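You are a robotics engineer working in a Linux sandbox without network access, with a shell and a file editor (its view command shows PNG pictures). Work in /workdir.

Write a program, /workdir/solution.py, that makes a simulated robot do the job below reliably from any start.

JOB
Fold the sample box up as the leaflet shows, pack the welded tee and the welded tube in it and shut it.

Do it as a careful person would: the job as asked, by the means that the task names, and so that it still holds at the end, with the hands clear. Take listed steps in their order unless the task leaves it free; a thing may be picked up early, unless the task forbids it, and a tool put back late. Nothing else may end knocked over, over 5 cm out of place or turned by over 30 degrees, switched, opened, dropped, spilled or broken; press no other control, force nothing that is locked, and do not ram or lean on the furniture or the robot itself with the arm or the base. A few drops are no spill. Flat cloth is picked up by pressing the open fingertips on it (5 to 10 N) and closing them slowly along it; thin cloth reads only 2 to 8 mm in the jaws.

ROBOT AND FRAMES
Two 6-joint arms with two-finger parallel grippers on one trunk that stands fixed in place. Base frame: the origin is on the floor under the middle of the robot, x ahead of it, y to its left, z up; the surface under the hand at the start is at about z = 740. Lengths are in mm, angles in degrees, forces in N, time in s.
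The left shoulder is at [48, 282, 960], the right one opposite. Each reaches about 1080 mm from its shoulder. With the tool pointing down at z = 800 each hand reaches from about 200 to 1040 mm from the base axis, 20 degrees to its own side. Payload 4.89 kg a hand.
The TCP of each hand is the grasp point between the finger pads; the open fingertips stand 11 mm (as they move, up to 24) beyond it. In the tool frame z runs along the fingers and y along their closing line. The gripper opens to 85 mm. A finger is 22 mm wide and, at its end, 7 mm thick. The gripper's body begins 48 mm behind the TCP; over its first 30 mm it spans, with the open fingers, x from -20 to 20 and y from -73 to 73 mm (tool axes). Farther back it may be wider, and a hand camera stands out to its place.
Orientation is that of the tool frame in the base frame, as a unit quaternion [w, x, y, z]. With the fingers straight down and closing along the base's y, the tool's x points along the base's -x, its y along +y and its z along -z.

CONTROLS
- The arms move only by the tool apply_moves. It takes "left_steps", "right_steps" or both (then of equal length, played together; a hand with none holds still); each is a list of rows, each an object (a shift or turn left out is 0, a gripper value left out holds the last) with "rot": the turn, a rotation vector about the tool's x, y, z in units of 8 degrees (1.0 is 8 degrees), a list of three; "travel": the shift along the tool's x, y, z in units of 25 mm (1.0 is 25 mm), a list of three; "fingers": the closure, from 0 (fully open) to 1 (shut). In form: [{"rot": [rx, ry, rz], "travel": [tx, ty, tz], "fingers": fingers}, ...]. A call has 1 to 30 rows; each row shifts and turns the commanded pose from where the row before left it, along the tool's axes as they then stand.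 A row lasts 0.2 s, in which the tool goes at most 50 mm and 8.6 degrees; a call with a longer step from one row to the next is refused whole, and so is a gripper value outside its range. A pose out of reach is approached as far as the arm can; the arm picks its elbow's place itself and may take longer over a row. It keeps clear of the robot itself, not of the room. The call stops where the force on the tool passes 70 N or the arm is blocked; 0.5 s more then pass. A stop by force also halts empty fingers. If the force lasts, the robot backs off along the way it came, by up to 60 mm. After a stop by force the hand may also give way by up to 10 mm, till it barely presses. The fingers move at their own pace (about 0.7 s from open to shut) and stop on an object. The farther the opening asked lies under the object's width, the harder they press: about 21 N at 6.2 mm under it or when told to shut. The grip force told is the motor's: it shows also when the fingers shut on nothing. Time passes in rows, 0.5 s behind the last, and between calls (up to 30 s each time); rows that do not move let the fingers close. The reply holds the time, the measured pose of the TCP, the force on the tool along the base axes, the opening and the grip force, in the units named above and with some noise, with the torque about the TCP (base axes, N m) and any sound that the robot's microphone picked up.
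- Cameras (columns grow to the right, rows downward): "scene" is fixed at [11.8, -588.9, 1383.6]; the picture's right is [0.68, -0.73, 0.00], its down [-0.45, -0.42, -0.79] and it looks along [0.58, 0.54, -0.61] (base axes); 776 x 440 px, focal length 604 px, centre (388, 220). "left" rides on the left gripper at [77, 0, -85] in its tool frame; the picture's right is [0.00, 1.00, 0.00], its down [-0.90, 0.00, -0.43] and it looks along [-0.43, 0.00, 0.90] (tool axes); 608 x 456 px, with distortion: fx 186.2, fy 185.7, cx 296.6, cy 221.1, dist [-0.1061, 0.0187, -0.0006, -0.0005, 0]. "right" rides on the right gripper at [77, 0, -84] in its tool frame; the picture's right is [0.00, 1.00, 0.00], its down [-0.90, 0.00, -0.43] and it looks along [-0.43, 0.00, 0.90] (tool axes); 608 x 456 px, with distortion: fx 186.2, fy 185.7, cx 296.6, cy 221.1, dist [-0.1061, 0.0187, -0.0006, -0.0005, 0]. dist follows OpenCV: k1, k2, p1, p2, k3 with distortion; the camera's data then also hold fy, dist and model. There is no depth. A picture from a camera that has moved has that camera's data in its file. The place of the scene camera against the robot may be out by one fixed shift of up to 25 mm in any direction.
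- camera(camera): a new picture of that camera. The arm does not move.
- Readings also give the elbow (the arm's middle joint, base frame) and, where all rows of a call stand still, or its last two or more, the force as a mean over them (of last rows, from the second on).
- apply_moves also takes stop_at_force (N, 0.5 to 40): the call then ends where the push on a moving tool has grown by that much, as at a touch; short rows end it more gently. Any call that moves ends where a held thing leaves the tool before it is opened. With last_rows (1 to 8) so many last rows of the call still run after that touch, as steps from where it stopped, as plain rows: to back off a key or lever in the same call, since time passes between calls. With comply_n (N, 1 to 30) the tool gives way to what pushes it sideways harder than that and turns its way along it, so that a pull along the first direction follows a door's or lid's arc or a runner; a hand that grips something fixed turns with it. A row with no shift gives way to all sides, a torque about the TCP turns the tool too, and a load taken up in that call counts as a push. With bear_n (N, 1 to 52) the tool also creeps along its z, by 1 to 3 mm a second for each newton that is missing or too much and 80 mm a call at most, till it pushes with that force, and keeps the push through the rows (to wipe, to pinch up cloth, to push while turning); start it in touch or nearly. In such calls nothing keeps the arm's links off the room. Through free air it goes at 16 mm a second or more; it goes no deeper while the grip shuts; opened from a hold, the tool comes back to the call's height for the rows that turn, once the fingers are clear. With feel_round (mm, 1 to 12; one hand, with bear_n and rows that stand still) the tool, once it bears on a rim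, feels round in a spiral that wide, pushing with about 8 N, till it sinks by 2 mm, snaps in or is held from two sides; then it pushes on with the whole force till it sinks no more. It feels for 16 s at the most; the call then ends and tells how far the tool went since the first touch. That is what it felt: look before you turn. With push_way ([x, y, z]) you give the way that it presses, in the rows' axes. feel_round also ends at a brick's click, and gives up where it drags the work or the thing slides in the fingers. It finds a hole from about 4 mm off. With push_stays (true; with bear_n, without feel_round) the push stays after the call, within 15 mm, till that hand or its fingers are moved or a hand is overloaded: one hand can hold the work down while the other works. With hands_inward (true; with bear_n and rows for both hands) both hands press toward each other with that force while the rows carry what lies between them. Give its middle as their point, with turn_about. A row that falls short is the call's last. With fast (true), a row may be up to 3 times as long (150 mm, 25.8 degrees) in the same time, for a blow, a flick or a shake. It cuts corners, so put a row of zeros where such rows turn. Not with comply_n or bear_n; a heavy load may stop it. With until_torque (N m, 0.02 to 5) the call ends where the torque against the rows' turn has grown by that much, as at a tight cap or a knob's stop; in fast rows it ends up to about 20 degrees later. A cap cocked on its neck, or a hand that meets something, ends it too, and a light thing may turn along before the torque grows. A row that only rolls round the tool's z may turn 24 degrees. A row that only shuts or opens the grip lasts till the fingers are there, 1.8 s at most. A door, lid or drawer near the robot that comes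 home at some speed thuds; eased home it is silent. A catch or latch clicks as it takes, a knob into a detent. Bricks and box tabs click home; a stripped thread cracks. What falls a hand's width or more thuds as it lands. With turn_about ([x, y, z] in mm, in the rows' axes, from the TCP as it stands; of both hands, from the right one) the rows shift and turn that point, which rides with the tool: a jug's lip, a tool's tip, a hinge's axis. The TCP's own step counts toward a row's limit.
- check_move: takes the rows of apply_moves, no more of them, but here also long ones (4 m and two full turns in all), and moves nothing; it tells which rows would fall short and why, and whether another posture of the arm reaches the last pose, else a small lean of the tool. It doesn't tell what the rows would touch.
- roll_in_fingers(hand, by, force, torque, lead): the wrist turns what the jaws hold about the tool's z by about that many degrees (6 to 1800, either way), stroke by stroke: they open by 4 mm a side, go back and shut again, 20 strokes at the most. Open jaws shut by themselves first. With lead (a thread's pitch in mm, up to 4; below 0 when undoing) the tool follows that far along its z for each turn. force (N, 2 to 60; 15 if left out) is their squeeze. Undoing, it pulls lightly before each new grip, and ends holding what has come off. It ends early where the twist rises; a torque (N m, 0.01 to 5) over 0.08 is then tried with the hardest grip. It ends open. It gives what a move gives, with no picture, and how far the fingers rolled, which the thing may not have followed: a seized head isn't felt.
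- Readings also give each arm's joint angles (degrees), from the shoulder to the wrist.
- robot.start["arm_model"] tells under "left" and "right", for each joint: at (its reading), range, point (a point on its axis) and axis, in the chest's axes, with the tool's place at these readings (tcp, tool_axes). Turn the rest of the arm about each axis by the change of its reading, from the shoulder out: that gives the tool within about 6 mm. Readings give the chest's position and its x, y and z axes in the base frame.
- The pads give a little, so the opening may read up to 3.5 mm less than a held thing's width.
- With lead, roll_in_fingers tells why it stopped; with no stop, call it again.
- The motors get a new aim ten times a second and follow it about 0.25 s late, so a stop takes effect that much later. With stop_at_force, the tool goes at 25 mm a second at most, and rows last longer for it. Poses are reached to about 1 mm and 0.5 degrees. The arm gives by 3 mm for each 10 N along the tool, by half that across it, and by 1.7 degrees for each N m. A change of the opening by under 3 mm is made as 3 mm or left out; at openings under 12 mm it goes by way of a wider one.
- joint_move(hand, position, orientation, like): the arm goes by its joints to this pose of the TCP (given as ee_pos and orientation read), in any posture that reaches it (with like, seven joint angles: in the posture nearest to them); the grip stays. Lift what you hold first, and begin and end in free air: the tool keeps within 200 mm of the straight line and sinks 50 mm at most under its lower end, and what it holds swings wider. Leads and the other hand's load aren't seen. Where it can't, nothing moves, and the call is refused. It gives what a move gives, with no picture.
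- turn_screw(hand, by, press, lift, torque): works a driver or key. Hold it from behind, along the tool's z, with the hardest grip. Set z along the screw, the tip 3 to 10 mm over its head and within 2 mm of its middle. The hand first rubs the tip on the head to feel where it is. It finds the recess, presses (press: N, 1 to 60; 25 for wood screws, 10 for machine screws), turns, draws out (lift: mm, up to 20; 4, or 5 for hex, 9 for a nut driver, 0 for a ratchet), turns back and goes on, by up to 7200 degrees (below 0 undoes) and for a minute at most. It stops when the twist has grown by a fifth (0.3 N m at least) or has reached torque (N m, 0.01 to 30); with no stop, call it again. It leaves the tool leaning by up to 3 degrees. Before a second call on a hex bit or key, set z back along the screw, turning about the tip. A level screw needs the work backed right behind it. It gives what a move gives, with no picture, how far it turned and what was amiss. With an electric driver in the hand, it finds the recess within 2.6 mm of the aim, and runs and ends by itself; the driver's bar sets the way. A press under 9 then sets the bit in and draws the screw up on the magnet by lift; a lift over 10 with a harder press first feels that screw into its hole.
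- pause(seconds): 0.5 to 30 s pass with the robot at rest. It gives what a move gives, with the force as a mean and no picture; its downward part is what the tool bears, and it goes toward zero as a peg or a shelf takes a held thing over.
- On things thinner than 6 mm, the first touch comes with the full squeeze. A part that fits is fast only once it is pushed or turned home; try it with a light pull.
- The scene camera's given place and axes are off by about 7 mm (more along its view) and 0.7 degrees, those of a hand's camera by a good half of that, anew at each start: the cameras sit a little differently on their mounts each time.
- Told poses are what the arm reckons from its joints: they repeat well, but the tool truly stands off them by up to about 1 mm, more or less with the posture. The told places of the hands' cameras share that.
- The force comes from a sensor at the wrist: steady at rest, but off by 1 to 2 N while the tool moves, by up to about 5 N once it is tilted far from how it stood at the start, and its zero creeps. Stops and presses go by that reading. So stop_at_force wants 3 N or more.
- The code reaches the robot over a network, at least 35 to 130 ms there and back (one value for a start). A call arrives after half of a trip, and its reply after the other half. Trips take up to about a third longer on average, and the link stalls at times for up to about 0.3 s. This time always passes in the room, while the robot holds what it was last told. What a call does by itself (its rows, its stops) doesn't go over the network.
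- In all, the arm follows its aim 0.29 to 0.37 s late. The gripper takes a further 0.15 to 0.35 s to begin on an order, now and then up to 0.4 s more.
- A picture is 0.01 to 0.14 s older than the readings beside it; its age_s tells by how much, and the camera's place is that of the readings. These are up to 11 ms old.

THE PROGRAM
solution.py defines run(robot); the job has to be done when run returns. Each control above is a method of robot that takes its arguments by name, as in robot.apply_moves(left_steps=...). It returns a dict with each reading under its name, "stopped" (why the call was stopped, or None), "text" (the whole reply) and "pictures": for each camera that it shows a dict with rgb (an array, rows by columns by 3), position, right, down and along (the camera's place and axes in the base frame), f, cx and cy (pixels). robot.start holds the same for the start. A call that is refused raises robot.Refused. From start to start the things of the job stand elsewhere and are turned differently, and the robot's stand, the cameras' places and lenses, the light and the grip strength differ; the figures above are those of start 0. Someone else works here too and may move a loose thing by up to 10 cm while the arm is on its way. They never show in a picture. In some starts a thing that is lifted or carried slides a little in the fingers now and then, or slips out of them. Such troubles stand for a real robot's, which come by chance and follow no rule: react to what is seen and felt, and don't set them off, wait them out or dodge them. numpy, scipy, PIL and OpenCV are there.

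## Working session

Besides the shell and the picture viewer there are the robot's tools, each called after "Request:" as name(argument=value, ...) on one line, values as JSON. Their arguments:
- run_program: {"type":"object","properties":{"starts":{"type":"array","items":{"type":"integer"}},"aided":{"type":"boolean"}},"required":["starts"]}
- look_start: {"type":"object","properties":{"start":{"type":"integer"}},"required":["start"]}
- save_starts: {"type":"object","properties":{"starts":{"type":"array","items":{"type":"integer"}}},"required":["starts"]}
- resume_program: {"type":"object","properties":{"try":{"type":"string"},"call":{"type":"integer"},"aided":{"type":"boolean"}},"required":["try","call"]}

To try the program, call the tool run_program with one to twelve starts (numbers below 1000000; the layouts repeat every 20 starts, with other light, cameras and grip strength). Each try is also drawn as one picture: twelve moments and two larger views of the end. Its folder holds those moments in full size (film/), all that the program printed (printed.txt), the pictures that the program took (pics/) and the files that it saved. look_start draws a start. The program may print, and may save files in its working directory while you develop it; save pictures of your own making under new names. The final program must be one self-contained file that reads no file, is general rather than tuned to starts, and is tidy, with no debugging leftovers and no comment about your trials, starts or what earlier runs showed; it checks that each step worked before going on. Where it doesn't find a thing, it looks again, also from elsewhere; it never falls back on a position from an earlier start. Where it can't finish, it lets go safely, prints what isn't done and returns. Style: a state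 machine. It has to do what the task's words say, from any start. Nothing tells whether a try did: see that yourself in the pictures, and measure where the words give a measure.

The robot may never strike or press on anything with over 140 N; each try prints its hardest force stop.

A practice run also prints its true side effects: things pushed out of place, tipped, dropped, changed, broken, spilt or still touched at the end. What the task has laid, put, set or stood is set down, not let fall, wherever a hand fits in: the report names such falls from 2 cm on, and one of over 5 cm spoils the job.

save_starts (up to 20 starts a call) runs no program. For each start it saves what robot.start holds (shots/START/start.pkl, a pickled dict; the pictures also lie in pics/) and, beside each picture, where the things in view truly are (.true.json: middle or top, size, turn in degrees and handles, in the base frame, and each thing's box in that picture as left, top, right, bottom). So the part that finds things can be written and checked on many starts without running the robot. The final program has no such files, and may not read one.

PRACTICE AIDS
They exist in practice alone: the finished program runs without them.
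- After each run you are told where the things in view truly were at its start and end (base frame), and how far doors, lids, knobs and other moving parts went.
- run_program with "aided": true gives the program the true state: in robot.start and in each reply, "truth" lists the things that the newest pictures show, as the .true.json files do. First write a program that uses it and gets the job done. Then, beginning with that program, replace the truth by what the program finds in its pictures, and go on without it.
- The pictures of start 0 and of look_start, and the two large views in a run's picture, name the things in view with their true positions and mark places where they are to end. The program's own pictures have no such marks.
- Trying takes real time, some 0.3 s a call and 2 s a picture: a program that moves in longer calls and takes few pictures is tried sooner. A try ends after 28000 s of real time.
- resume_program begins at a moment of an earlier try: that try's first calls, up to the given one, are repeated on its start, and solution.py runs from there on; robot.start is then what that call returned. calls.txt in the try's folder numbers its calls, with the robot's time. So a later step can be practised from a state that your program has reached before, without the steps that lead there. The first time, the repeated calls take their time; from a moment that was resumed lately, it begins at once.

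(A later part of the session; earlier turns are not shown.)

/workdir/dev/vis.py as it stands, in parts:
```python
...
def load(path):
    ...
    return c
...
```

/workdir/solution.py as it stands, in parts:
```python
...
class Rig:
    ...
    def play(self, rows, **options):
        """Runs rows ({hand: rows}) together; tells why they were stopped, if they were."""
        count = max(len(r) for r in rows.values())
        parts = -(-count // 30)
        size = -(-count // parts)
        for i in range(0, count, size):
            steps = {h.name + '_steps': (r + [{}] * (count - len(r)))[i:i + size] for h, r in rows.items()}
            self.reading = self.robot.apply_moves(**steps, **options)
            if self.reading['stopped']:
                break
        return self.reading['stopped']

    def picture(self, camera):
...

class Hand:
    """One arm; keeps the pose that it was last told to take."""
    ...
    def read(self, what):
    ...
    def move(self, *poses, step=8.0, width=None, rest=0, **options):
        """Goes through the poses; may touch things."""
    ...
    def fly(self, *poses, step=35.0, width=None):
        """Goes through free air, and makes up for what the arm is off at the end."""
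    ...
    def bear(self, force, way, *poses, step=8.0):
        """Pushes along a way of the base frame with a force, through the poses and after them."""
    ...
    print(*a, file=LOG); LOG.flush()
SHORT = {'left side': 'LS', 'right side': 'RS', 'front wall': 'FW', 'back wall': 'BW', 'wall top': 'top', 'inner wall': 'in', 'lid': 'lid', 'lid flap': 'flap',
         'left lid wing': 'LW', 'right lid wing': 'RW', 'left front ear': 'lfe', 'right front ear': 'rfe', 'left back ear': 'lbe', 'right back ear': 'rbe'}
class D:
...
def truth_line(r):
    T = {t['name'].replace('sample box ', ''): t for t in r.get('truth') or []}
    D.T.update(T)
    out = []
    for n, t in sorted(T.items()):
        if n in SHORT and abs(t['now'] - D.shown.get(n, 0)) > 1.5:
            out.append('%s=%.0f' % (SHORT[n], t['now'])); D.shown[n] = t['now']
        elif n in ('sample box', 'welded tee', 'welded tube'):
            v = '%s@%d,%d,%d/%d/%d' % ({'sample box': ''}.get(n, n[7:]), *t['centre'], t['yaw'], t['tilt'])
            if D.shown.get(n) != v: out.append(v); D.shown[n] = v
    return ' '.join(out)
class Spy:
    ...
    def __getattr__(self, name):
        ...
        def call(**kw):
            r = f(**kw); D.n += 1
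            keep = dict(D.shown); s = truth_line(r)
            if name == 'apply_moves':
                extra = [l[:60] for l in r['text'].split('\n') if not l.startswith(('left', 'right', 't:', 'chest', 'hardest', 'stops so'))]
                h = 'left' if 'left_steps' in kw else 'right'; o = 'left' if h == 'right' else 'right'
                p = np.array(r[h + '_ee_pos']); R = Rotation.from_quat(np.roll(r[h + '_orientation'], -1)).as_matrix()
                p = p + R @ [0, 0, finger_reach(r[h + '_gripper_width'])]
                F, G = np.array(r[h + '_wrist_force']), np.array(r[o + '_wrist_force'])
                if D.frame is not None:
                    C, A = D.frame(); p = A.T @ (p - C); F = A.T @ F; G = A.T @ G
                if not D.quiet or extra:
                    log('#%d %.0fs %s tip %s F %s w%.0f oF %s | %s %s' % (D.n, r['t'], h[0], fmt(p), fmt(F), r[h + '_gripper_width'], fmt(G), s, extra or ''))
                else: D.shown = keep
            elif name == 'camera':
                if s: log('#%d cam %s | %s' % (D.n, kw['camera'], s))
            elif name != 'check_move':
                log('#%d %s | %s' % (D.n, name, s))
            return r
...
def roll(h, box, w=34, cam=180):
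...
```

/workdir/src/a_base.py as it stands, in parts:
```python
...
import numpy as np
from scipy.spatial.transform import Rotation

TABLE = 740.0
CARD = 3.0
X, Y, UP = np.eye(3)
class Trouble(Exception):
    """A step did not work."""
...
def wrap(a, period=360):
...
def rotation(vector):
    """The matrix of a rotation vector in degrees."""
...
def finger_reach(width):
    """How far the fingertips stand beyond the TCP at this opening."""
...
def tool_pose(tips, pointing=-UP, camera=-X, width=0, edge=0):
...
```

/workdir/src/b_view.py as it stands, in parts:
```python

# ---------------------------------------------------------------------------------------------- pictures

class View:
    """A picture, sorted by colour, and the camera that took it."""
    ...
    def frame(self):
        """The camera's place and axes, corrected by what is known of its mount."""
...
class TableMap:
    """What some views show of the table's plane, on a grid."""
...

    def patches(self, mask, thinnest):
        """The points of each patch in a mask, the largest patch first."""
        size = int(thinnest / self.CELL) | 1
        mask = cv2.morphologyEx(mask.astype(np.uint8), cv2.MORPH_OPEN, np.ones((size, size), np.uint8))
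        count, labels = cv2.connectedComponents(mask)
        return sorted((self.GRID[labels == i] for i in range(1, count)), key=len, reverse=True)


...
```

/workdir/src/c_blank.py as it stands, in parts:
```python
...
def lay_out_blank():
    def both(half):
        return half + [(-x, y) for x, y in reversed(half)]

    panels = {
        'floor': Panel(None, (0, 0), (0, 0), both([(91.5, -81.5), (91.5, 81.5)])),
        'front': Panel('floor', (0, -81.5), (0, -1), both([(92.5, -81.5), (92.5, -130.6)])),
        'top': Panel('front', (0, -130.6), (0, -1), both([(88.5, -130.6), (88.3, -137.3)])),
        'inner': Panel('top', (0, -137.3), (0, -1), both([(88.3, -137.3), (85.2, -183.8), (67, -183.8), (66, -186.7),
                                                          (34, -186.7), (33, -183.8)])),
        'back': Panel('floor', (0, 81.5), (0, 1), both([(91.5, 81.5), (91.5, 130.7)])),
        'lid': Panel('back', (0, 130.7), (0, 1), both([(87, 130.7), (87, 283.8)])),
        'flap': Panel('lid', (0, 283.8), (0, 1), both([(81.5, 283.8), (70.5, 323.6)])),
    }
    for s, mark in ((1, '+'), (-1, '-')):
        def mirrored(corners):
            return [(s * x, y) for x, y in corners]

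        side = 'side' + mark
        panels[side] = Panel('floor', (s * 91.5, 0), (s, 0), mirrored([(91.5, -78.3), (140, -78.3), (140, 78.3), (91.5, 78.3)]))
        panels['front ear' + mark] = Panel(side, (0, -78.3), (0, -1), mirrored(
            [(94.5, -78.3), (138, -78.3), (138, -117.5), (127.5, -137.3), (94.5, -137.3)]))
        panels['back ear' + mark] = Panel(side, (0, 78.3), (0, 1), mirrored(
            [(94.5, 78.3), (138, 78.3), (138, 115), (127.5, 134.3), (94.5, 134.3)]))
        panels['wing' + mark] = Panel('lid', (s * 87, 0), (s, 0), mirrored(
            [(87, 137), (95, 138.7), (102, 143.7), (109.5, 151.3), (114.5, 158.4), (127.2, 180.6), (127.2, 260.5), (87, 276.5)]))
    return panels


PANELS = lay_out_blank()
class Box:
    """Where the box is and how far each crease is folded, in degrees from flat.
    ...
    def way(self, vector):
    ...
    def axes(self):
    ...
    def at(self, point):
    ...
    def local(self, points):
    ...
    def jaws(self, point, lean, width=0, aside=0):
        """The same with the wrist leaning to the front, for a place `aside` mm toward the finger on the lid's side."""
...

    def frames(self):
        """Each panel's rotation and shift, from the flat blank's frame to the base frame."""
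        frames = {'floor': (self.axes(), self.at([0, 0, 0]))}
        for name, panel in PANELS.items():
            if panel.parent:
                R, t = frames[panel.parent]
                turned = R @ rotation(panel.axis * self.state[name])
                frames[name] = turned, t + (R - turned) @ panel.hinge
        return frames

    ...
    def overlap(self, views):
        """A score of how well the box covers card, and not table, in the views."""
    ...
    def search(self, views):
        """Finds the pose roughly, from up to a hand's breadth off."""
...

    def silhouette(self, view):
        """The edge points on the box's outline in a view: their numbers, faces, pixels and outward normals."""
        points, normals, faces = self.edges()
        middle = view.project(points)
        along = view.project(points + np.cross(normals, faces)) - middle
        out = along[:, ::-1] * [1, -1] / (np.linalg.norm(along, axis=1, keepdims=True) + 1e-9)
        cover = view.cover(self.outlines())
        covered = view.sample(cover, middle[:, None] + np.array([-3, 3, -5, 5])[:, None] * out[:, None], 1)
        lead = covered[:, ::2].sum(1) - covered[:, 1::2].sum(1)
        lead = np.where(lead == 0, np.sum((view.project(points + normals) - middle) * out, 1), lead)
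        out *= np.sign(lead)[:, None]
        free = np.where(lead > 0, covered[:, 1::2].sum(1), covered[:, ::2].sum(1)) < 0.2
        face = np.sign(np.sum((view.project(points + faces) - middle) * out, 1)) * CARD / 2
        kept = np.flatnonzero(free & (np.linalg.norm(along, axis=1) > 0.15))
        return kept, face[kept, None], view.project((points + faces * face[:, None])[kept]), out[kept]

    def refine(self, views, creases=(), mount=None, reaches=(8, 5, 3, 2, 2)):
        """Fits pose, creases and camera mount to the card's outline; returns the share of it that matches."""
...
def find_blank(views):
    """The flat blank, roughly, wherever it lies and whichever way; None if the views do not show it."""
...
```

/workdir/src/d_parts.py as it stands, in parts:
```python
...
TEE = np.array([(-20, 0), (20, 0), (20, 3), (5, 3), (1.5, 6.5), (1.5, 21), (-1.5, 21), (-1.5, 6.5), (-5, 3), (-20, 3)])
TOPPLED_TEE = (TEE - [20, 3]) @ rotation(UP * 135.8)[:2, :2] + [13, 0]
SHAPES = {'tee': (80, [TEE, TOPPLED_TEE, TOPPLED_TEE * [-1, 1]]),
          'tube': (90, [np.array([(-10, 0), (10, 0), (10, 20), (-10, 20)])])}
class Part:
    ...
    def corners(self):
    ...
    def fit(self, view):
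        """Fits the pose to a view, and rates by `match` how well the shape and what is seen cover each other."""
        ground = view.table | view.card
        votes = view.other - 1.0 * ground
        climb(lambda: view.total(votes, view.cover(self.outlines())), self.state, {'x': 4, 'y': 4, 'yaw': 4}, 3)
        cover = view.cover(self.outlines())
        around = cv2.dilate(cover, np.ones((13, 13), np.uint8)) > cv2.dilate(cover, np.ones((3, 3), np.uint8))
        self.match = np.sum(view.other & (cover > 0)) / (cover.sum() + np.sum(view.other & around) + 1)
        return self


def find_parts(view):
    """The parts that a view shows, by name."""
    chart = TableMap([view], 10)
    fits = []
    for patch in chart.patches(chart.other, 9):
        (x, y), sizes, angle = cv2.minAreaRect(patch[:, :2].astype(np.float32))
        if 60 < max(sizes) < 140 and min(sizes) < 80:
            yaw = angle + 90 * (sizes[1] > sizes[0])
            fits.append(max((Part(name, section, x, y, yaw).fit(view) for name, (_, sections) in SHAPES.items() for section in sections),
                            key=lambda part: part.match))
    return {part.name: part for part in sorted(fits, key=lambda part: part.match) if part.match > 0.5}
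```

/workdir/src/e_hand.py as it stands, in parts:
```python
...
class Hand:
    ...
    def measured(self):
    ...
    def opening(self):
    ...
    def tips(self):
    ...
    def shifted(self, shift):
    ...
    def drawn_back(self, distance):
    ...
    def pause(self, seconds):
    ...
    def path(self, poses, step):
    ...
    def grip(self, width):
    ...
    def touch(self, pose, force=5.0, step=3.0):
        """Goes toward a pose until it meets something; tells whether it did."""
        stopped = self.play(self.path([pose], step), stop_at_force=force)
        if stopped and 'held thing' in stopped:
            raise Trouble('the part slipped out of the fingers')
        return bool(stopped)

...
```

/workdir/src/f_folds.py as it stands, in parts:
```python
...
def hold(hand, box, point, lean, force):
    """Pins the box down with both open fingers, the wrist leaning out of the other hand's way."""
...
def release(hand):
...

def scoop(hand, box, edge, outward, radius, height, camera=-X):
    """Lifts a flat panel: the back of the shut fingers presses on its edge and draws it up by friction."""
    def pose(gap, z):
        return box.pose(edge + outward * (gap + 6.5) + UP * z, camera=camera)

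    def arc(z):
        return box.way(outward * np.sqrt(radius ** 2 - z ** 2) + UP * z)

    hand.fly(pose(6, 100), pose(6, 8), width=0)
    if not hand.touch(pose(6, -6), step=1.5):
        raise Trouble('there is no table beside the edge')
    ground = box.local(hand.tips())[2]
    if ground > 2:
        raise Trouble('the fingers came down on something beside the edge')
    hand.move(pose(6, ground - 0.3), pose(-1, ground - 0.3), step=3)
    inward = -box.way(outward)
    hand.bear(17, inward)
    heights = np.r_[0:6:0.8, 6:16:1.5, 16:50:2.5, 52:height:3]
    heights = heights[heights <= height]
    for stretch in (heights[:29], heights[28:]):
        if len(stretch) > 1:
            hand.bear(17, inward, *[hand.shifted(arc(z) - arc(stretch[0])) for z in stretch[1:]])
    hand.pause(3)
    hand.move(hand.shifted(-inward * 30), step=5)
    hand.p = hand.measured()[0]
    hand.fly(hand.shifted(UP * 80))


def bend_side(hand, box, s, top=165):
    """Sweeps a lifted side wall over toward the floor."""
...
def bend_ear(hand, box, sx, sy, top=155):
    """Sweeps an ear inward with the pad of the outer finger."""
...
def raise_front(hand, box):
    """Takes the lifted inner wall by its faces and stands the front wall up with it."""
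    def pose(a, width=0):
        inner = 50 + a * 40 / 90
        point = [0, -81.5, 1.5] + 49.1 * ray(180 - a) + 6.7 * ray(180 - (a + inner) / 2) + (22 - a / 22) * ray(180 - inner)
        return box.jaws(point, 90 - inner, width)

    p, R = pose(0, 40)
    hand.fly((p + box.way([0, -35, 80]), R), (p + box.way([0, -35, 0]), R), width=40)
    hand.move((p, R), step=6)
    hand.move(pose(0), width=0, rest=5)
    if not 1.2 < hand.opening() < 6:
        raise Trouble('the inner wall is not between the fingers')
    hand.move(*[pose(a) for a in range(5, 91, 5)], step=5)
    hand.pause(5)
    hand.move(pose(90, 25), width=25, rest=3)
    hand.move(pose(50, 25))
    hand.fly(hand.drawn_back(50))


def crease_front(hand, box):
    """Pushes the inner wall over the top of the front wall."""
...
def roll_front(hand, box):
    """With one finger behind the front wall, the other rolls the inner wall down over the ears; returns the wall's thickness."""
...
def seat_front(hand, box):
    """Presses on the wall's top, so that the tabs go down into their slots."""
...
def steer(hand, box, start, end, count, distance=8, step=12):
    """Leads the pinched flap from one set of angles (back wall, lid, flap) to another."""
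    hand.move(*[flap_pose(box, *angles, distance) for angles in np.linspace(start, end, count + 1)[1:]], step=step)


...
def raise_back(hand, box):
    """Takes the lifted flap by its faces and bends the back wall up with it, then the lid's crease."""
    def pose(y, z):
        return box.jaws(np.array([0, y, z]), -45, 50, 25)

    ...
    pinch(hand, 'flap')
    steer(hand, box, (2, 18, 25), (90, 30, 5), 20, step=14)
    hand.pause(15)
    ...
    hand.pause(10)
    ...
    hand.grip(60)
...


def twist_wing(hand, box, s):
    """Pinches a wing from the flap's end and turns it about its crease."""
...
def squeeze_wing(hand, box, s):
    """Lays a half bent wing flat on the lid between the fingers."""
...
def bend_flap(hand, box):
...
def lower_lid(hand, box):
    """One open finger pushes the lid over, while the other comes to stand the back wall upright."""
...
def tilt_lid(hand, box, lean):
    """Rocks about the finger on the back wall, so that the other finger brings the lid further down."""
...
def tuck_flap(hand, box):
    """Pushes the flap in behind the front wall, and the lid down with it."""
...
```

```bash
cd /workdir && python3 - <<'E'
p='src/d_parts.py'; s=open(p).read()
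s=s.replace("+ [13, 0]","- [13.3, 0]")
s=s.replace("np.sum(view.other & around)","np.sum(around & ~ground)").replace("part.match > 0.5","part.match > 0.65")
s=s.replace("""        if 60 < max(sizes) < 140 and min(sizes) < 80:""","""        if 60 < max(sizes) < 140 and min(sizes) < 80 and np.linalg.norm(patch[0] - view.frame()[0]) < 700:""")
open(p,'w').write(s)
p='src/c_blank.py'; s=open(p).read()
s=s.replace('''    def silhouette(self''','''    def scan(self, views, crease, angles):
        """Sets a crease to the angle that suits the views best, near its present one if they do not tell."""
        score, present = self.overlap(views), self.state[crease]

        def rate(angle):
            self.state[crease] = angle
            return score() - 2 * abs(angle - present)
        self.state[crease] = float(max([present, *angles], key=rate))

    def silhouette(self''')
open(p,'w').write(s)
p='src/f_folds.py'; s=open(p).read()
s=s.replace("(90, 30, 5)","(90, 26, 5)")
s=s.replace('''def scoop(''','''def drag(hand, box, goal):
    """Slides the box over the table under two fingers, from its pose to a goal's."""
    def pose(t, z):
        between = Box(*((1 - t) * box.state[k] + t * goal.state[k] for k in ('x', 'y', 'yaw')), box.lid_side)
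        return between.pose([0, 0, z], width=70)

    hand.fly(pose(0, 110), pose(0, 65), width=70)
    if not hand.touch(pose(0, -3), step=5) or box.local(hand.tips())[2] > 8:
        raise Trouble('the fingers did not come down on the floor of the box')
    hand.bear(12, -UP)
    z = box.local(hand.tips())[2]
    hand.bear(12, -UP, *[pose(t, z) for t in np.linspace(0, 1, 13)[1:]], step=6)
    release(hand)


def scoop(''')
open(p,'w').write(s)
E
cat > src/g_job.py <<'E'


# ---------------------------------------------------------------------------------------------- the job

class Job:
    """The states of the job. Each looks, acts, checks the outcome, and returns the next state's name."""

    def __init__(self, robot):
        self.robot = robot
        self.left, self.right = Hand(robot, 'left'), Hand(robot, 'right')
        self.front = self.back = None
        self.box = self.station = self.holder = None
        self.parts = {}

    # ---- looking

    def go_to_post(self, hand, y=150, z=170):
        """Takes a hand to where it looks at the box from its own side, above all that stands on the table."""
        if hand is self.back and self.box.state['back'] + self.box.state['lid'] > 25:
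            y, z = max(y, 300) if z < 260 else y, 260
        p, R = self.station.pose([35, y if hand is self.back else -y, z], width=85)
        if np.linalg.norm(p - hand.p) > 3:
            hand.fly(hand.shifted(UP * max(p[2] - hand.p[2], 0)), (np.array([*p[:2], max(p[2], hand.p[2])]), R), (p, R), width=85)

    def look(self, hand, *creases):
        """Finds the box anew, and the angles of these creases."""
        for y, z in ((150, 170), (120, 260), (220, 260)):
            self.go_to_post(hand, y, z)
            views = [hand.view()]
            if self.measure(views, creases):
                return views[0]
        raise Trouble('the box does not look as it should')

    def measure(self, views, creases):
        box = self.box
        before = dict(box.state)
        for lost in (False, True):
            if lost:
                box.search(views)
            for crease in creases:
                box.scan(views, crease, range(0, 121, 3))
            bent = [name for name in PANELS if name in creases or box.state[name]]
            if box.refine(views, bent) > 0.85:
                return True
            box.state.update(before)
        return False

    def find_part(self, hand, name):
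        """Looks for a part where it was last seen, then around there."""
        last = self.parts[name].middle()
        for shift in ((0, 0, 130), (-40, -80 * hand.side, 200), (-40, 80 * hand.side, 200)):
            p, R = tool_pose(last + shift, width=85)
            p[0] = np.clip(p[0], self.station.state['x'] - 30, self.station.state['x'] + 70)
            hand.fly((np.array([*p[:2], max(p[2], hand.p[2])]), R), (p, R), width=85)
            seen = find_parts(hand.view())
            if name in seen:
                self.parts[name] = seen[name]
                return seen[name]
        raise Trouble(f'the {name} is not to be seen')

    # ---- keeping the box still

    def in_place(self):
        x, y, _ = self.station.local(self.box.at([0, 0, 0]))
        yaw = abs(self.box.state['yaw'] - self.station.state['yaw'])
        if min(self.box.state['side+'], self.box.state['side-']) < 60:
            return -6 < x < 7 and abs(y) < 25 and yaw < 3
        return abs(x) < 20 and abs(y) < 35 and yaw < 6

    def place(self):
        """Slides the box to the station: squarely to the table first, so that it stays clear of the leaflet."""
        for _ in range(8):
            if self.in_place():
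                return
            goal = Box(*(self.station.state[k] for k in ('x', 'y', 'yaw')), self.box.lid_side)
            if abs(self.box.state['yaw'] - goal.state['yaw']) > 6:
                goal.state['y'] = self.box.state['y']
            self.go_to_post(self.back, 330, 260)
            drag(self.front, self.box, goal)
            self.box.state.update({k: goal.state[k] for k in ('x', 'y', 'yaw')})
            self.look(self.front)
        raise Trouble('the box does not slide to its place')

    def pin(self, holder, point, lean, force=40):
        """Has one hand hold the box down at the station, and the other look at it."""
        self.unpin()
        self.look(holder)
        self.place()
        worker = self.back if holder is self.front else self.front
        self.go_to_post(worker)
        aim = self.box.at(point)
        hold(holder, self.box, np.array(point, float), lean, force)
        self.holder = holder
        self.look(worker)
        if np.linalg.norm(self.box.at(point) - aim) > 8:
            raise Trouble('the box was not where the fingers came down')

    def unpin(self):
        if self.holder:
            release(self.holder)
            self.go_to_post(self.holder)
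            self.holder = None

    def expect(self, hand, what, **limits):
        """Measures creases that have just been bent; each has to lie within its limits."""
        self.look(hand, *limits)
        for name, (low, high) in limits.items():
            if not low <= self.box.state[name] <= high:
                raise Trouble(f'{what} stands at {self.box.state[name]:.0f} degrees')

    def bent(self, hand, name, angle, low, high):
        """Checks that a crease, which should have come to about an angle, lies within limits."""
        self.box.state[name] = angle
        self.look(hand, name)
        if not low <= self.box.state[name] <= high:
            raise Trouble(f'the crease of the {name.rstrip("+-")} stands at {self.box.state[name]:.0f} degrees')

    # ---- moving the parts

    def pick(self, hand, name):
        part = self.find_part(hand, name)
        along = rotation(UP * part.state['yaw'])[:, 0]
        camera = along * np.sign(along @ [-1, 0.5 * np.sign(part.state['y']), 0])
        depth = 8 if self.box.covers(part.middle()) else 6

        def pose(z):
            return tool_pose(part.middle() + UP * z, camera=camera)

        hand.fly(pose(110), pose(40), width=56)
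        if hand.touch(pose(depth), step=5):
            raise Trouble(f'the fingers came down on the {name}')
        if not 1.2 < hand.grip(0) < 42:
            raise Trouble(f'the {name} is not between the fingers')
        hand.carrying = True
        hand.move(pose(depth + 26))
        return depth

    def set_down(self, hand, pose):
        if not hand.touch(pose, force=4, step=3):
            raise Trouble('the part found nothing to stand on')
        self.let_go(hand)

    def let_go(self, hand):
        hand.carrying = False
        hand.grip(min(hand.opening() + 14, 85))
        hand.fly(hand.shifted(UP * 110))

    def in_the_way(self, points):
        """Whether any of these points is where the blank or the hands have to go, or on the lid's side."""
        x, y, _ = self.station.local(points).T
        if np.any((y > -210) | (abs(x) < 28) & (y > -295)):
            return True
        x, y, _ = self.box.local(points).T
        return bool(np.any((abs(x) < 165) & (y > -210)))

    def free_spot(self, hand, chart):
        """A bare place on the table at the front side, to park a part."""
        shoulder = np.array([60, 420 * hand.side])
        around = np.array([[x, y, 0] for x in range(-54, 55, 6) for y in range(-36, 37, 6)])
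        spots = [self.station.at([x, y, 0]) for y in range(-260, -440, -15) for x in (90, -90, 60, -60, 0, 130, -110)]
        for spot in spots:
            if np.linalg.norm(spot[:2] - shoulder) < 865 and chart.bare(spot + around) and not self.in_the_way(spot + around * [0.9, 0.7, 1]):
                return spot
        return None

    # ---- the states

    def survey(self):
        """Finds the blank, the table's edge and the parts, and learns how the hand cameras sit."""
        hands = self.left, self.right
        for hand in hands:
            hand.fly(hand.shifted(UP * max(TABLE + 320 - hand.p[2], 0)), width=85)
        for hand in hands:
            hand.fly(tool_pose(np.array([500, 300 * hand.side, TABLE + 300]), width=85))
        overview = [hand.view() for hand in hands]
        scene = View(self.robot.camera(camera='scene')['pictures']['scene'], np.zeros(6))
        box = find_blank(overview + [scene])
        if box is None:
            raise Trouble('the blank is not to be seen')
        middle = box.at([0, 60, 0])
        for hand in hands:
            views = []
            for bearing, x, y in ((180, 30, 110), (110, -10, 0), (250, -10, 0), (180, 30, -30)):
                camera = rotation(UP * (180 + (bearing - 180) * hand.side))[:, 0]
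                hand.fly(tool_pose(middle + [x, y * hand.side, 170], camera=camera, width=85))
                views.append(hand.view())
            hand.fly(tool_pose(np.array([middle[0] + 30, 350 * hand.side, TABLE + 260]), width=85))
            hand.mount[:] = 0
            box.search(views)
            if box.refine(views, mount=hand.mount) < 0.9:
                raise Trouble('the pictures of the blank do not agree')
            overview += [views[0], views[3], hand.view()]
        self.box = box
        self.front, self.back = hands[::-box.lid_side]
        y = np.clip(box.state['y'] * box.lid_side, -30, 0) * box.lid_side
        edge, yaw = TableMap(overview).front_edge(y)
        self.station = Box(edge + 162, y, yaw, box.lid_side)
        for view in overview:
            for name, part in find_parts(view).items():
                if name not in self.parts or part.match > self.parts[name].match:
                    self.parts[name] = part
        if len(self.parts) < len(SHAPES):
            raise Trouble('the tee and the tube are not both to be seen')
        return 'clear'

    def clear(self):
        """Parks the parts at the front side, out of the way of the folding."""
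        for name in sorted(self.parts, key=lambda name: self.station.local(self.parts[name].middle())[1]):
            if self.in_the_way(self.parts[name].corners().reshape(-1, 3)):
                hand = self.back if self.station.local(self.parts[name].middle())[1] > -100 else self.front
                other = self.front if hand is self.back else self.back
                self.go_to_post(hand, 330, 260)
                self.go_to_post(self.front, 260, 170)
                spot = self.free_spot(hand, TableMap([self.front.view()]))
                if spot is None:
                    raise Trouble(f'there is no room to park the {name}')
                self.go_to_post(other, 520 if other is self.front else 330, 260)
                depth = self.pick(hand, name)
                inward = np.array([min(hand.p[0], self.station.state['x']), *hand.p[1:]])
                turned = tool_pose(spot + UP * (depth + 26))
                hand.move((inward, hand.R), (inward, turned[1]), turned, step=20)
                self.set_down(hand, tool_pose(spot + UP * (depth - 8)))
                self.parts[name].state.update(x=spot[0], y=spot[1], yaw=0)
                self.go_to_post(hand, 330, 260)
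                self.find_part(self.front, name)
                return 'clear'
        return 'sides'

    def sides(self):
        for s, name in ((-1, 'side-'), (1, 'side+')):
            if self.box.state[name] < 84:
                self.pin(self.front, [-13 * s, -35, CARD], 30)
                if self.box.state[name] < 12:
                    scoop(self.back, self.box, np.array([140 * s, 10, 0]), s * X, 49, 32, Y)
                    self.bent(self.back, name, 20, 12, 60)
                bend_side(self.back, self.box, s)
                self.bent(self.back, name, 94, 84, 110)
        return 'back_ears'

    def back_ears(self):
        self.pin(self.front, [0, -5, CARD], 30, 20)
        for s, name in ((1, 'back ear+'), (-1, 'back ear-')):
            bend_ear(self.back, self.box, s, 1)
            self.box.state[name] = 84
        self.look(self.back)
        return 'front_ears'

    def front_ears(self):
        self.pin(self.back, [0, 25, CARD], -30)
        for s, name in ((1, 'front ear+'), (-1, 'front ear-')):
            bend_ear(self.front, self.box, s, -1)
            self.box.state[name] = 84
        self.look(self.front)
        return 'front_wall'

    def front_wall(self):
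        if self.holder is not self.back:
            self.pin(self.back, [0, 25, CARD], -30)
        scoop(self.front, self.box, np.array([0, -184, 0]), -Y, 51, 37)
        self.bent(self.front, 'inner', 20, 12, 60)
        raise_front(self.front, self.box)
        crease_front(self.front, self.box)
        if roll_front(self.front, self.box) > 11:
            raise Trouble('the inner wall did not go down')
        seat_front(self.front, self.box)
        self.box.state.update(front=90, top=90, inner=90)
        self.look(self.front)
        return 'back_wall'

    def back_wall(self):
        self.pin(self.front, [0, -30, CARD], 30)
        scoop(self.back, self.box, np.array([0, 323.6, 0]), Y, 193, 104)
        self.box.state.update(lid=6, flap=11)
        self.look(self.back)
        raise_back(self.back, self.box)
        self.box.state.update(back=48, lid=39, flap=5)
        self.look(self.back)
        return 'wings'

    def wings(self):
        for s, name in ((-1, 'wing-'), (1, 'wing+')):
            twist_wing(self.back, self.box, s)
            self.box.state[name] = 58
            self.look(self.back)
            squeeze_wing(self.back, self.box, s)
            self.box.state[name] = 103
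            self.look(self.back)
        return 'flap'

    def flap(self):
        bend_flap(self.back, self.box)
        self.box.state.update(back=43, lid=33, flap=54)
        self.look(self.back)
        return 'pack'

    def pack(self):
        self.unpin()
        hand, box = self.front, self.box
        for name, y in (('tee', 28), ('tube', -25)):
            self.look(hand)
            depth = self.pick(hand, name)
            hand.move(box.pose([0, -150, depth + 26]), box.pose([0, -135, depth + 64]), box.pose([0, y, depth + 64]), step=12)
            self.set_down(hand, box.pose([0, y, depth - 5]))
        self.look(hand)
        return 'shut'

    def shut(self):
        box = self.box
        self.look(self.back)
        hold(self.front, box, np.array([0, -78.5, 52]), 45, 20)
        lower_lid(self.back, box)
        self.front.move(self.front.shifted(UP * 10), step=2)
        self.front.p = self.front.measured()[0]
        tilt_lid(self.back, box, 40)
        tuck_flap(self.front, box)
        tilt_lid(self.back, box, 22)
        self.front.move(self.front.shifted(box.way([0, -30, 0])), step=4)
        self.front.fly(self.front.shifted(UP * 50), box.jaws(np.array([0, -55, 100]), 20))
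        self.back.fly(self.back.drawn_back(100))
        self.front.touch(box.jaws(np.array([0, -55, 50]), 20), force=15)
        self.front.pause(10)
        self.front.move(box.jaws(np.array([0, -55, 70]), 20), step=3)
        box.state.update(back=88, lid=92, flap=85)
        self.look(self.front)
        return 'done'
E
python3 - <<'E'
p='/workdir/src/b_view.py'; s=open(p).read()
s=s.replace('''    def patches(self''','''    def bare(self, points):
        cells = np.round((points - self.GRID[0, 0])[:, :2] / self.CELL).astype(int)
        return bool(np.all((cells >= 0) & (cells < self.table.shape)) and self.table[tuple(cells.T)].mean() > 0.99)

    def front_edge(self, y):
        """The x of the table's front edge at a y, and how the edge is turned."""
        first = np.argmax(self.table, axis=0)
        columns = [j for j, i in enumerate(first) if i > 3 and self.table[i:i + 8, j].all() and not self.card[:i, j].any()]
        if len(columns) < 60:
            raise Trouble('the edge of the table is not to be seen')
        points = self.GRID[first[columns], columns]
        slope, offset = siegelslopes(points[:, 0], points[:, 1] - y)
        for _ in range(2):
            near = abs(points[:, 0] - offset - slope * (points[:, 1] - y)) < 6
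            slope, offset = np.polyfit(points[near, 1] - y, points[near, 0], 1)
        return offset, -np.degrees(np.arctan(slope))

    def patches(self''')
open(p,'w').write(s)
p='/workdir/src/a_base.py'; s=open(p).read()
s=s.replace("import Rotation\n","import Rotation\nfrom scipy.stats import siegelslopes\n")
open(p,'w').write(s)
p='/workdir/src/c_blank.py'; s=open(p).read()
s=s.replace('''    def frames(self''','''    def covers(self, point):
        """Whether a point of the table is on the card, or near it."""
        x, y, _ = self.local(point)
        return abs(x) < 170 and -220 < y < 360

    def frames(self''')
open(p,'w').write(s)
E
cat > src/h_run.py <<'E'


def run(robot):
    job = Job(robot)
    state = 'survey'
    while state != 'done':
        state = getattr(job, state)()
E
cat > dev/spy.py <<'E'


# ---------------------------------------------------------------- development aids
import os, time, pickle, json, traceback
LOG = open('log.txt', 'w'); BRIEF = open('brief.txt', 'w')
def log(*a):
    print(*a, file=LOG); LOG.flush()
def brief(*a):
    log(*a); print(*a, file=BRIEF); BRIEF.flush()
MINE = {'left side': 'side-', 'right side': 'side+', 'front wall': 'front', 'back wall': 'back', 'wall top': 'top', 'inner wall': 'inner', 'lid': 'lid', 'lid flap': 'flap',
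        'left lid wing': 'wing-', 'right lid wing': 'wing+', 'left front ear': 'front ear-', 'right front ear': 'front ear+', 'left back ear': 'back ear-', 'right back ear': 'back ear+'}
def short(n): return n.replace('front ear', 'fe').replace('back ear', 'be')
class D:
    n = int(os.environ.get('N0', 0)); T = {}; shown = {}; job = None; looks = []; t = 0; last = {}
def fmt(v): return ' '.join('%.0f' % x for x in v)
def true_state():
    if 'sample box' not in D.T: return {}
    t = D.T['sample box']; flip = abs(t['yaw']) > 90
    s = {'x': t['centre'][0], 'y': t['centre'][1], 'yaw': wrap(t['yaw'], 180)}
    for n, m in MINE.items():
        if n in D.T: s[m.translate(str.maketrans('+-', '-+')) if flip else m] = D.T[n]['now']
    return s
def truth_line(r):
    T = {t['name'].replace('sample box ', ''): t for t in r.get('truth') or []}
    D.T.update(T); out = []
    for n, v in true_state().items():
        if n in PANELS and abs(v - D.shown.get(n, 0)) > 1.5: out.append('%s=%.0f' % (short(n), v)); D.shown[n] = v
    for n in ('sample box', 'welded tee', 'welded tube'):
        if n in T:
            t = T[n]; v = '%s@%d,%d,%d/%d/%d' % ({'sample box': ''}.get(n, n[7:]), *t['centre'], t['yaw'], t['tilt'])
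            if D.shown.get(n) != v: out.append(v); D.shown[n] = v
    return ' '.join(out)
class Spy:
    def __init__(self, robot):
        self._r = robot; self.start = robot.start; self.Refused = robot.Refused
        brief('start', truth_line(robot.start))
    def __getattr__(self, name):
        f = getattr(self._r, name)
        def call(**kw):
            r = f(**kw); D.n += 1; s = truth_line(r)
            if name == 'apply_moves':
                D.t = r['t']
                extra = [l[:70] for l in r['text'].split('\n') if not l.startswith(('left', 'right', 't:', 'chest', 'hardest', 'stops so'))]
                h = 'left' if 'left_steps' in kw else 'right'; o = 'left' if h == 'right' else 'right'
                p = np.array(r[h + '_ee_pos']); R = Rotation.from_quat(np.roll(r[h + '_orientation'], -1)).as_matrix()
                p = p + R @ [0, 0, finger_reach(r[h + '_gripper_width'])]
                F, G = np.array(r[h + '_wrist_force']), np.array(r[o + '_wrist_force'])
                if D.job and D.job.box:
                    b = D.job.box; p = b.local(p); F = F @ b.axes(); G = G @ b.axes()
                who = [x.name for x in traceback.extract_stack()[:-1] if x.filename == traceback.extract_stack()[-1].filename and x.name not in ('play', 'move', 'run', 'wrapped', 'tidy_run')][-2:]
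                odd = [e for e in extra if 'stop_at_force' not in kw and 'bear_n' not in kw or 'heard' in e or 'held' in e or 'reach' in e] or np.linalg.norm(F) > 55
                (brief if odd else log)('#%d %.0fs %s %s tip %s F %s w%.0f oF %s | %s %s' % (D.n, r['t'], '.'.join(who), h[0], fmt(p), fmt(F), r[h + '_gripper_width'], fmt(G), s, extra or ''))
            elif name == 'camera':
                for p in r['pictures'].values(): p['n'] = D.n; p['name'] = kw['camera']
                if s: log('#%d cam %s | %s' % (D.n, kw['camera'], s))
            else:
                log('#%d %s | %s' % (D.n, name, s))
            return r
        return call
def spy_on(cls, name, before=None, after=None):
    f = getattr(cls, name)
    def wrapped(self, *a, **k):
        c = before(self, *a) if before else None
        r = f(self, *a, **k)
        if after: after(self, r, c, *a)
        return r
    setattr(cls, name, wrapped)
def after_refine(box, q, c, *a): D.q = q
def after_measure(job, ok, before, views, creases, *a):
    T = true_state(); s = job.box.state
    D.looks.append(dict(pics=[(v.picture['n'], v.picture['name'], v.mount.copy()) for v in views], before=before, after=dict(s), truth=T, creases=creases, ok=ok, side=job.box.lid_side))
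    pickle.dump(D.looks, open('looks.pkl', 'wb'))
    err = ' '.join('%s%+.1f' % (k, s[k] - T[k]) for k in ('x', 'y', 'yaw') if T)
    ang = ' '.join('%s=%.0f%s' % (short(k), s[k], '(%.0f)' % T[k] if k in T else '') for k in PANELS
                   if k in creases or abs(s[k] - D.last.get(k, 0)) > 2.5 or 'ear' not in k and abs(s[k] - T.get(k, s[k])) > 4)
    D.last = dict(s)
    brief('#%d %.0fs look %s q%.2f%s %s,%s/%.1f %s %s' % (D.n, D.t, views[0].picture['name'][0], D.q, '' if ok else ' FAIL', round(s['x']), round(s['y']), s['yaw'], err, ang))
def after_part(job, p, c, hand, name, *a):
    t = D.T.get('welded ' + name)
    brief('#%d part %s m%.2f %s%s' % (D.n, name, p.match, fmt(p.state.values()), ' err ' + fmt([p.state['x'] - t['centre'][0], p.state['y'] - t['centre'][1], wrap(p.state['yaw'] - t['yaw'], 180)]) if t else ''))
def before_state(name):
    def f(job):
        D.job = job; brief('== %s #%d %.0fs' % (name, D.n, D.t))
        keep = {k: v for k, v in job.__dict__.items() if k in ('box', 'station', 'parts', 'packed', 'edge')}
        plain = lambda v: {k: plain(x) for k, x in v.items()} if isinstance(v, dict) else ('obj', type(v).__name__, v.__dict__) if hasattr(v, '__dict__') else v
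        pickle.dump(dict(state=name, keep=plain(keep), holder=job.holder and job.holder.name, hands={h.name: (h.p, h.R, h.mount) for h in (job.left, job.right)}), open('at_%d.pkl' % D.n, 'wb'))
        if name in globals().get('STOP', ()): raise SystemExit
    return f
def restore(job, path):
    d = pickle.load(open(path, 'rb')); D.n = int(path.split('_')[-1][:-4])
    def back(v):
        if isinstance(v, dict): return {k: back(x) for k, x in v.items()}
        if isinstance(v, tuple) and v[0] == 'obj':
            o = globals()[v[1]].__new__(globals()[v[1]]); o.__dict__.update(v[2]); return o
        return v
    job.__dict__.update(back(d['keep']))
    for h in (job.left, job.right): h.p, h.R, h.mount = d['hands'][h.name]
    job.front, job.back = (job.left, job.right)[::-job.box.lid_side]; job.holder = d['holder'] and getattr(job, d['holder'])
    return d['state']
spy_on(Box, 'refine', None, after_refine)
spy_on(Job, 'measure', lambda job, *a: dict(job.box.state), after_measure)
spy_on(Job, 'find_part', None, after_part)
for _n in ('survey', 'clear', 'sides', 'back_ears', 'front_ears', 'front_wall', 'inner_wall', 'back_wall', 'wings', 'flap', 'pack', 'shut', 'check'):
    if hasattr(Job, _n): spy_on(Job, _n, before_state(_n))
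spy_on(Job, 'survey', None, lambda job, *a: brief('station', fmt([job.station.state[k] for k in ('x', 'y')]), '%.1f' % job.station.state['yaw'], 'q%.2f' % D.q, job.left.mount.round(1), job.right.mount.round(1)))
_init = Trouble.__init__
def _noted(self, *a):
    _init(self, *a); brief('#%d TROUBLE %s' % (D.n, a[0]))
Trouble.__init__ = _noted
if globals().get('RESUME'):
    Job.survey = lambda job: restore(job, RESUME)
tidy_run = run
def run(robot):
    try:
        tidy_run(Spy(robot))
    except SystemExit:
        pass
    except Exception:
        brief(traceback.format_exc()[-700:])
    brief('end #%d %.0fs' % (D.n, D.t), ' '.join('%s=%.0f' % (short(k), v) for k, v in true_state().items()))
E
cat > dev/b.sh <<'E'
#!/bin/bash
# b.sh            -> tidy solution; b.sh dbg ['python line'] -> with the spy
cd /workdir; cat src/*.py > solution.py
if [ -n "$1" ]; then echo -e "\n$2" >> solution.py; cat dev/spy.py >> solution.py; fi
python3 -m py_compile solution.py
E
chmod +x dev/b.sh; dev/b.sh dbg; wc -l solution.py
```

```text
1282 solution.py
```

Request:
run_program(starts=[0], aided=true)

```text
start 0: the program ran to its end; ended at 40 s after 28 calls; force stops 0; side effects: none; picture: runs/039_start0/film.png
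truly, at the start (base frame, mm): sample box middle [448.0, -33.0, 741.0], turned -20.0 degrees; welded tee middle [546.0, -344.0, 750.0], turned -30.0 degrees; sample box inside top [449.0, -31.0, 743.0], turned -20.0 degrees; welded tube middle [487.0, 327.0, 750.0], turned -147.0 degrees; sample box lid flap middle [550.0, 253.0, 741.0], turned to 0.0 degrees (shut 90.0, open 0.0); sample box lid middle [518.0, 162.0, 741.0], turned to 0.0 degrees (shut 90.0, open 0.0); sample box right lid wing middle [618.0, 130.0, 741.0], turned to 0.0 degrees (shut 90.0, open 0.0); sample box left lid wing middle [419.0, 201.0, 741.0], turned to 0.0 degrees (shut 90.0, open 0.0); sample box right front ear middle [521.0, -173.0, 741.0], turned to -0.0 degrees (shut 90.0, open 0.0); leaflet middle [754.0, -13.0, 873.0], turned -89.0 degrees; sample box back wall middle [484.0, 67.0, 741.0], turned to -0.0 degrees (shut 90.0, open 0.0); sample box right back ear middle [593.0, 28.0, 741.0], turned to 0.0 degrees (shut 90.0, open 0.0); sample box left back ear middle [374.0, 106.0, 741.0], turned to 0.0 degrees (shut 90.0, open 0.0); sample box inner wall middle [394.0, -185.0, 741.0], turned to 0.0 degrees (shut 90.0, open 0.0); sample box wall top middle [403.0, -159.0, 741.0], turned to -0.0 degrees (shut 90.0, open 0.0); sample box right side middle [557.0, -72.0, 741.0], turned to 0.0 degrees (shut 90.0, open 0.0)
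truly, at the end (base frame, mm): sample box middle [448.0, -33.0, 741.0], turned -20.0 degrees; welded tee middle [546.0, -344.0, 750.0], turned -30.0 degrees; sample box inside top [449.0, -31.0, 743.0], turned -20.0 degrees; welded tube middle [487.0, 327.0, 750.0], turned -147.0 degrees; sample box lid flap middle [550.0, 253.0, 741.0], turned to 0.0 degrees (shut 90.0, open 0.0); sample box left lid wing middle [419.0, 201.0, 741.0], turned to 0.0 degrees (shut 90.0, open 0.0); sample box right front ear middle [521.0, -173.0, 741.0], turned to -0.0 degrees (shut 90.0, open 0.0); sample box lid middle [518.0, 162.0, 741.0], turned to 0.0 degrees (shut 90.0, open 0.0); sample box inner wall middle [394.0, -185.0, 741.0], turned to 0.0 degrees (shut 90.0, open 0.0); sample box wall top middle [403.0, -159.0, 741.0], turned to -0.0 degrees (shut 90.0, open 0.0); sample box front wall middle [412.0, -133.0, 741.0], turned to -0.0 degrees (shut 90.0, open 0.0); sample box right lid wing middle [618.0, 130.0, 741.0], turned to 0.0 degrees (shut 90.0, open 0.0); yellow plug middle [493.0, 627.0, 748.0], turned -90.0 degrees; sample box left back ear middle [374.0, 106.0, 741.0], turned to 0.0 degrees (shut 90.0, open 0.0); sample box back wall middle [484.0, 67.0, 741.0], turned to -0.0 degrees (shut 90.0, open 0.0); sample box right side middle [557.0, -72.0, 741.0], turned to 0.0 degrees (shut 90.0, open 0.0)
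truly, parts that move: sample box lid flap turns from 90 (shut) to 0 (open) degrees: 0 at the start, 0 to 0 on the way, 0 at the end; sample box lid turns from 90 (shut) to 0 (open) degrees: 0 at the start, 0 to 0 on the way, 0 at the end; sample box right lid wing turns from 90 (shut) to 0 (open) degrees: 0 at the start, 0 to 0 on the way, 0 at the end; sample box left lid wing turns from 90 (shut) to 0 (open) degrees: 0 at the start, 0 to 0 on the way, 0 at the end; sample box right front ear turns from 90 (shut) to 0 (open) degrees: -0 at the start, -0 to -0 on the way, -0 at the end; sample box back wall turns from 90 (shut) to 0 (open) degrees: -0 at the start, -0 to -0 on the way, -0 at the end; sample box right back ear turns from 90 (shut) to 0 (open) degrees: 0 at the start, 0 to 0 on the way, 0 at the end; sample box left back ear turns from 90 (shut) to 0 (open) degrees: 0 at the start, 0 to 0 on the way, 0 at the end
```

```bash
cd /workdir && d=$(ls -d runs/* | tail -1); echo $d; cut -c1-220 $d/brief.txt
```

```text
runs/039_start0
start @448,-33,741/-20/0 tee@546,-344,750/-30/0 tube@487,327,750/-147/0
== survey #0 0s
station 465 -30 0.1 q0.99 [5.1 1.2 0.2 0.  0.5 0.1] [ 2.4 -0.   7.4 -0.5 -0.1 -0.3]
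== clear #28 40s
 "solution.py", line 1160, in run
    state = getattr(job, state)()
  File "solution.py", line 1225, in wrapped
    c = before(self, *a) if before else None
        ~~~~~~^^^^^^^^^^
  File "solution.py", line 1248, in f
    pickle.dump(dict(state=name, keep=plain(keep), holder=job.holder and job.holder.name, hands={h.name: (h.p, h.R, h.mount) for h in (job.left, job.right)}), open('at_%d.pkl' % D.n, 'wb'))
    ~~~~~~~~~~~^^^^^^^^^^^^^^^^^^^^^^^^^^^^^^^^^^^^^^^^^^^^^^^^^^^^^^^^^^^^^^^^^^^^^^^^^^^^^^^^^^^^^^^^^^^^^^^^^^^^^^^^^^^^^^^^^^^^^^^^^^^^^^^^^^^^^^^^^^^^^^^^^^^^^^^^^^^^^^^^^^^^^^^^^^^^^^
_pickle.PicklingError: Can't pickle <class '<run_path>.View'>: import of module '<run_path>' failed

end #28 40s x=448 y=-33 yaw=-20 side-=0 side+=0 front=-0 back=-0 top=-0 inner=0 lid=0 flap=0 wing-=0 wing+=0 fe-=-0 fe+=-0 be-=0 be+=0
```

```bash
cd /workdir && sed -i '/self.matches, self.errors = matches, errors/d' src/c_blank.py && dev/b.sh dbg && cat > dev/r.sh <<'E'
#!/bin/bash
# r.sh [pattern]: brief logs of the last batch of runs
cd /workdir; n=$(ls runs | tail -1 | cut -d_ -f1)
for d in runs/${n}_*; do echo "---- $d"; grep -E "${1:-.}" $d/brief.txt | cut -c1-${W:-200} | tail -${T:-70}; done
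E
chmod +x dev/r.sh
```

```text
(no output)
```

Request:
run_program(starts=[0], aided=true)

```text
start 0: the program ran to its end; ended at 229 s after 127 calls; force stops 0; side effects: none; picture: runs/040_start0/film.png
truly, at the start (base frame, mm): sample box middle [448.0, -33.0, 741.0], turned -20.0 degrees; welded tee middle [546.0, -344.0, 750.0], turned -30.0 degrees; sample box inside top [449.0, -31.0, 743.0], turned -20.0 degrees; welded tube middle [487.0, 327.0, 750.0], turned -147.0 degrees; sample box lid flap middle [550.0, 253.0, 741.0], turned to 0.0 degrees (shut 90.0, open 0.0); sample box lid middle [518.0, 162.0, 741.0], turned to 0.0 degrees (shut 90.0, open 0.0); sample box right lid wing middle [618.0, 130.0, 741.0], turned to 0.0 degrees (shut 90.0, open 0.0); sample box left lid wing middle [419.0, 201.0, 741.0], turned to 0.0 degrees (shut 90.0, open 0.0); sample box right front ear middle [521.0, -173.0, 741.0], turned to -0.0 degrees (shut 90.0, open 0.0); leaflet middle [754.0, -13.0, 873.0], turned -89.0 degrees; sample box back wall middle [484.0, 67.0, 741.0], turned to -0.0 degrees (shut 90.0, open 0.0); sample box right back ear middle [593.0, 28.0, 741.0], turned to 0.0 degrees (shut 90.0, open 0.0); sample box left back ear middle [374.0, 106.0, 741.0], turned to 0.0 degrees (shut 90.0, open 0.0); sample box inner wall middle [394.0, -185.0, 741.0], turned to 0.0 degrees (shut 90.0, open 0.0); sample box wall top middle [403.0, -159.0, 741.0], turned to -0.0 degrees (shut 90.0, open 0.0); sample box right side middle [557.0, -72.0, 741.0], turned to 0.0 degrees (shut 90.0, open 0.0)
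truly, at the end (base frame, mm): sample box middle [458.0, -33.0, 741.0], turned -17.0 degrees; welded tee middle [546.0, -344.0, 750.0], turned -30.0 degrees; sample box inside top [458.0, -32.0, 743.0], turned -17.0 degrees; welded tube middle [377.0, -289.0, 750.0], turned -180.0 degrees; sample box right front ear middle [538.0, -170.0, 742.0], turned to 0.0 degrees (shut 90.0, open 0.0); sample box wall top middle [419.0, -162.0, 742.0], turned to -0.0 degrees (shut 90.0, open 0.0); sample box front wall middle [427.0, -135.0, 742.0], turned to 0.0 degrees (shut 90.0, open 0.0); sample box inner wall middle [411.0, -188.0, 742.0], turned to -0.0 degrees (shut 90.0, open 0.0); sample box right side middle [569.0, -67.0, 742.0], turned to 0.1 degrees (shut 90.0, open 0.0); sample box left front ear middle [316.0, -103.0, 742.0], turned to 0.0 degrees (shut 90.0, open 0.0); sample box lid flap middle [545.0, 258.0, 741.0], turned to 0.0 degrees (shut 90.0, open 0.0); sample box right back ear middle [599.0, 34.0, 742.0], turned to 0.1 degrees (shut 90.0, open 0.0); sample box left side middle [347.0, 0.0, 742.0], turned to 0.1 degrees (shut 90.0, open 0.0); sample box left lid wing middle [417.0, 199.0, 742.0], turned to 0.0 degrees (shut 90.0, open 0.0); sample box lid middle [518.0, 165.0, 742.0], turned to -0.0 degrees (shut 90.0, open 0.0); sample box back wall middle [488.0, 68.0, 742.0], turned to 0.0 degrees (shut 90.0, open 0.0)
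truly, parts that move: sample box lid flap turns from 90 (shut) to 0 (open) degrees: 0 at the start, 0 to 0 on the way, 0 at the end; sample box lid turns from 90 (shut) to 0 (open) degrees: 0 at the start, 0 to 0 on the way, -0 at the end; sample box right lid wing turns from 90 (shut) to 0 (open) degrees: 0 at the start, 0 to 0 on the way, 0 at the end; sample box left lid wing turns from 90 (shut) to 0 (open) degrees: 0 at the start, 0 to 0 on the way, 0 at the end; sample box right front ear turns from 90 (shut) to 0 (open) degrees: -0 at the start, -0 to -0 on the way, 0 at the end; sample box back wall turns from 90 (shut) to 0 (open) degrees: -0 at the start, -0 to -0 on the way, 0 at the end; sample box right back ear turns from 90 (shut) to 0 (open) degrees: 0 at the start, 0 to 0.1 on the way, 0.1 at the end; sample box left back ear turns from 90 (shut) to 0 (open) degrees: 0 at the start, 0 to 0 on the way, 0 at the end
```

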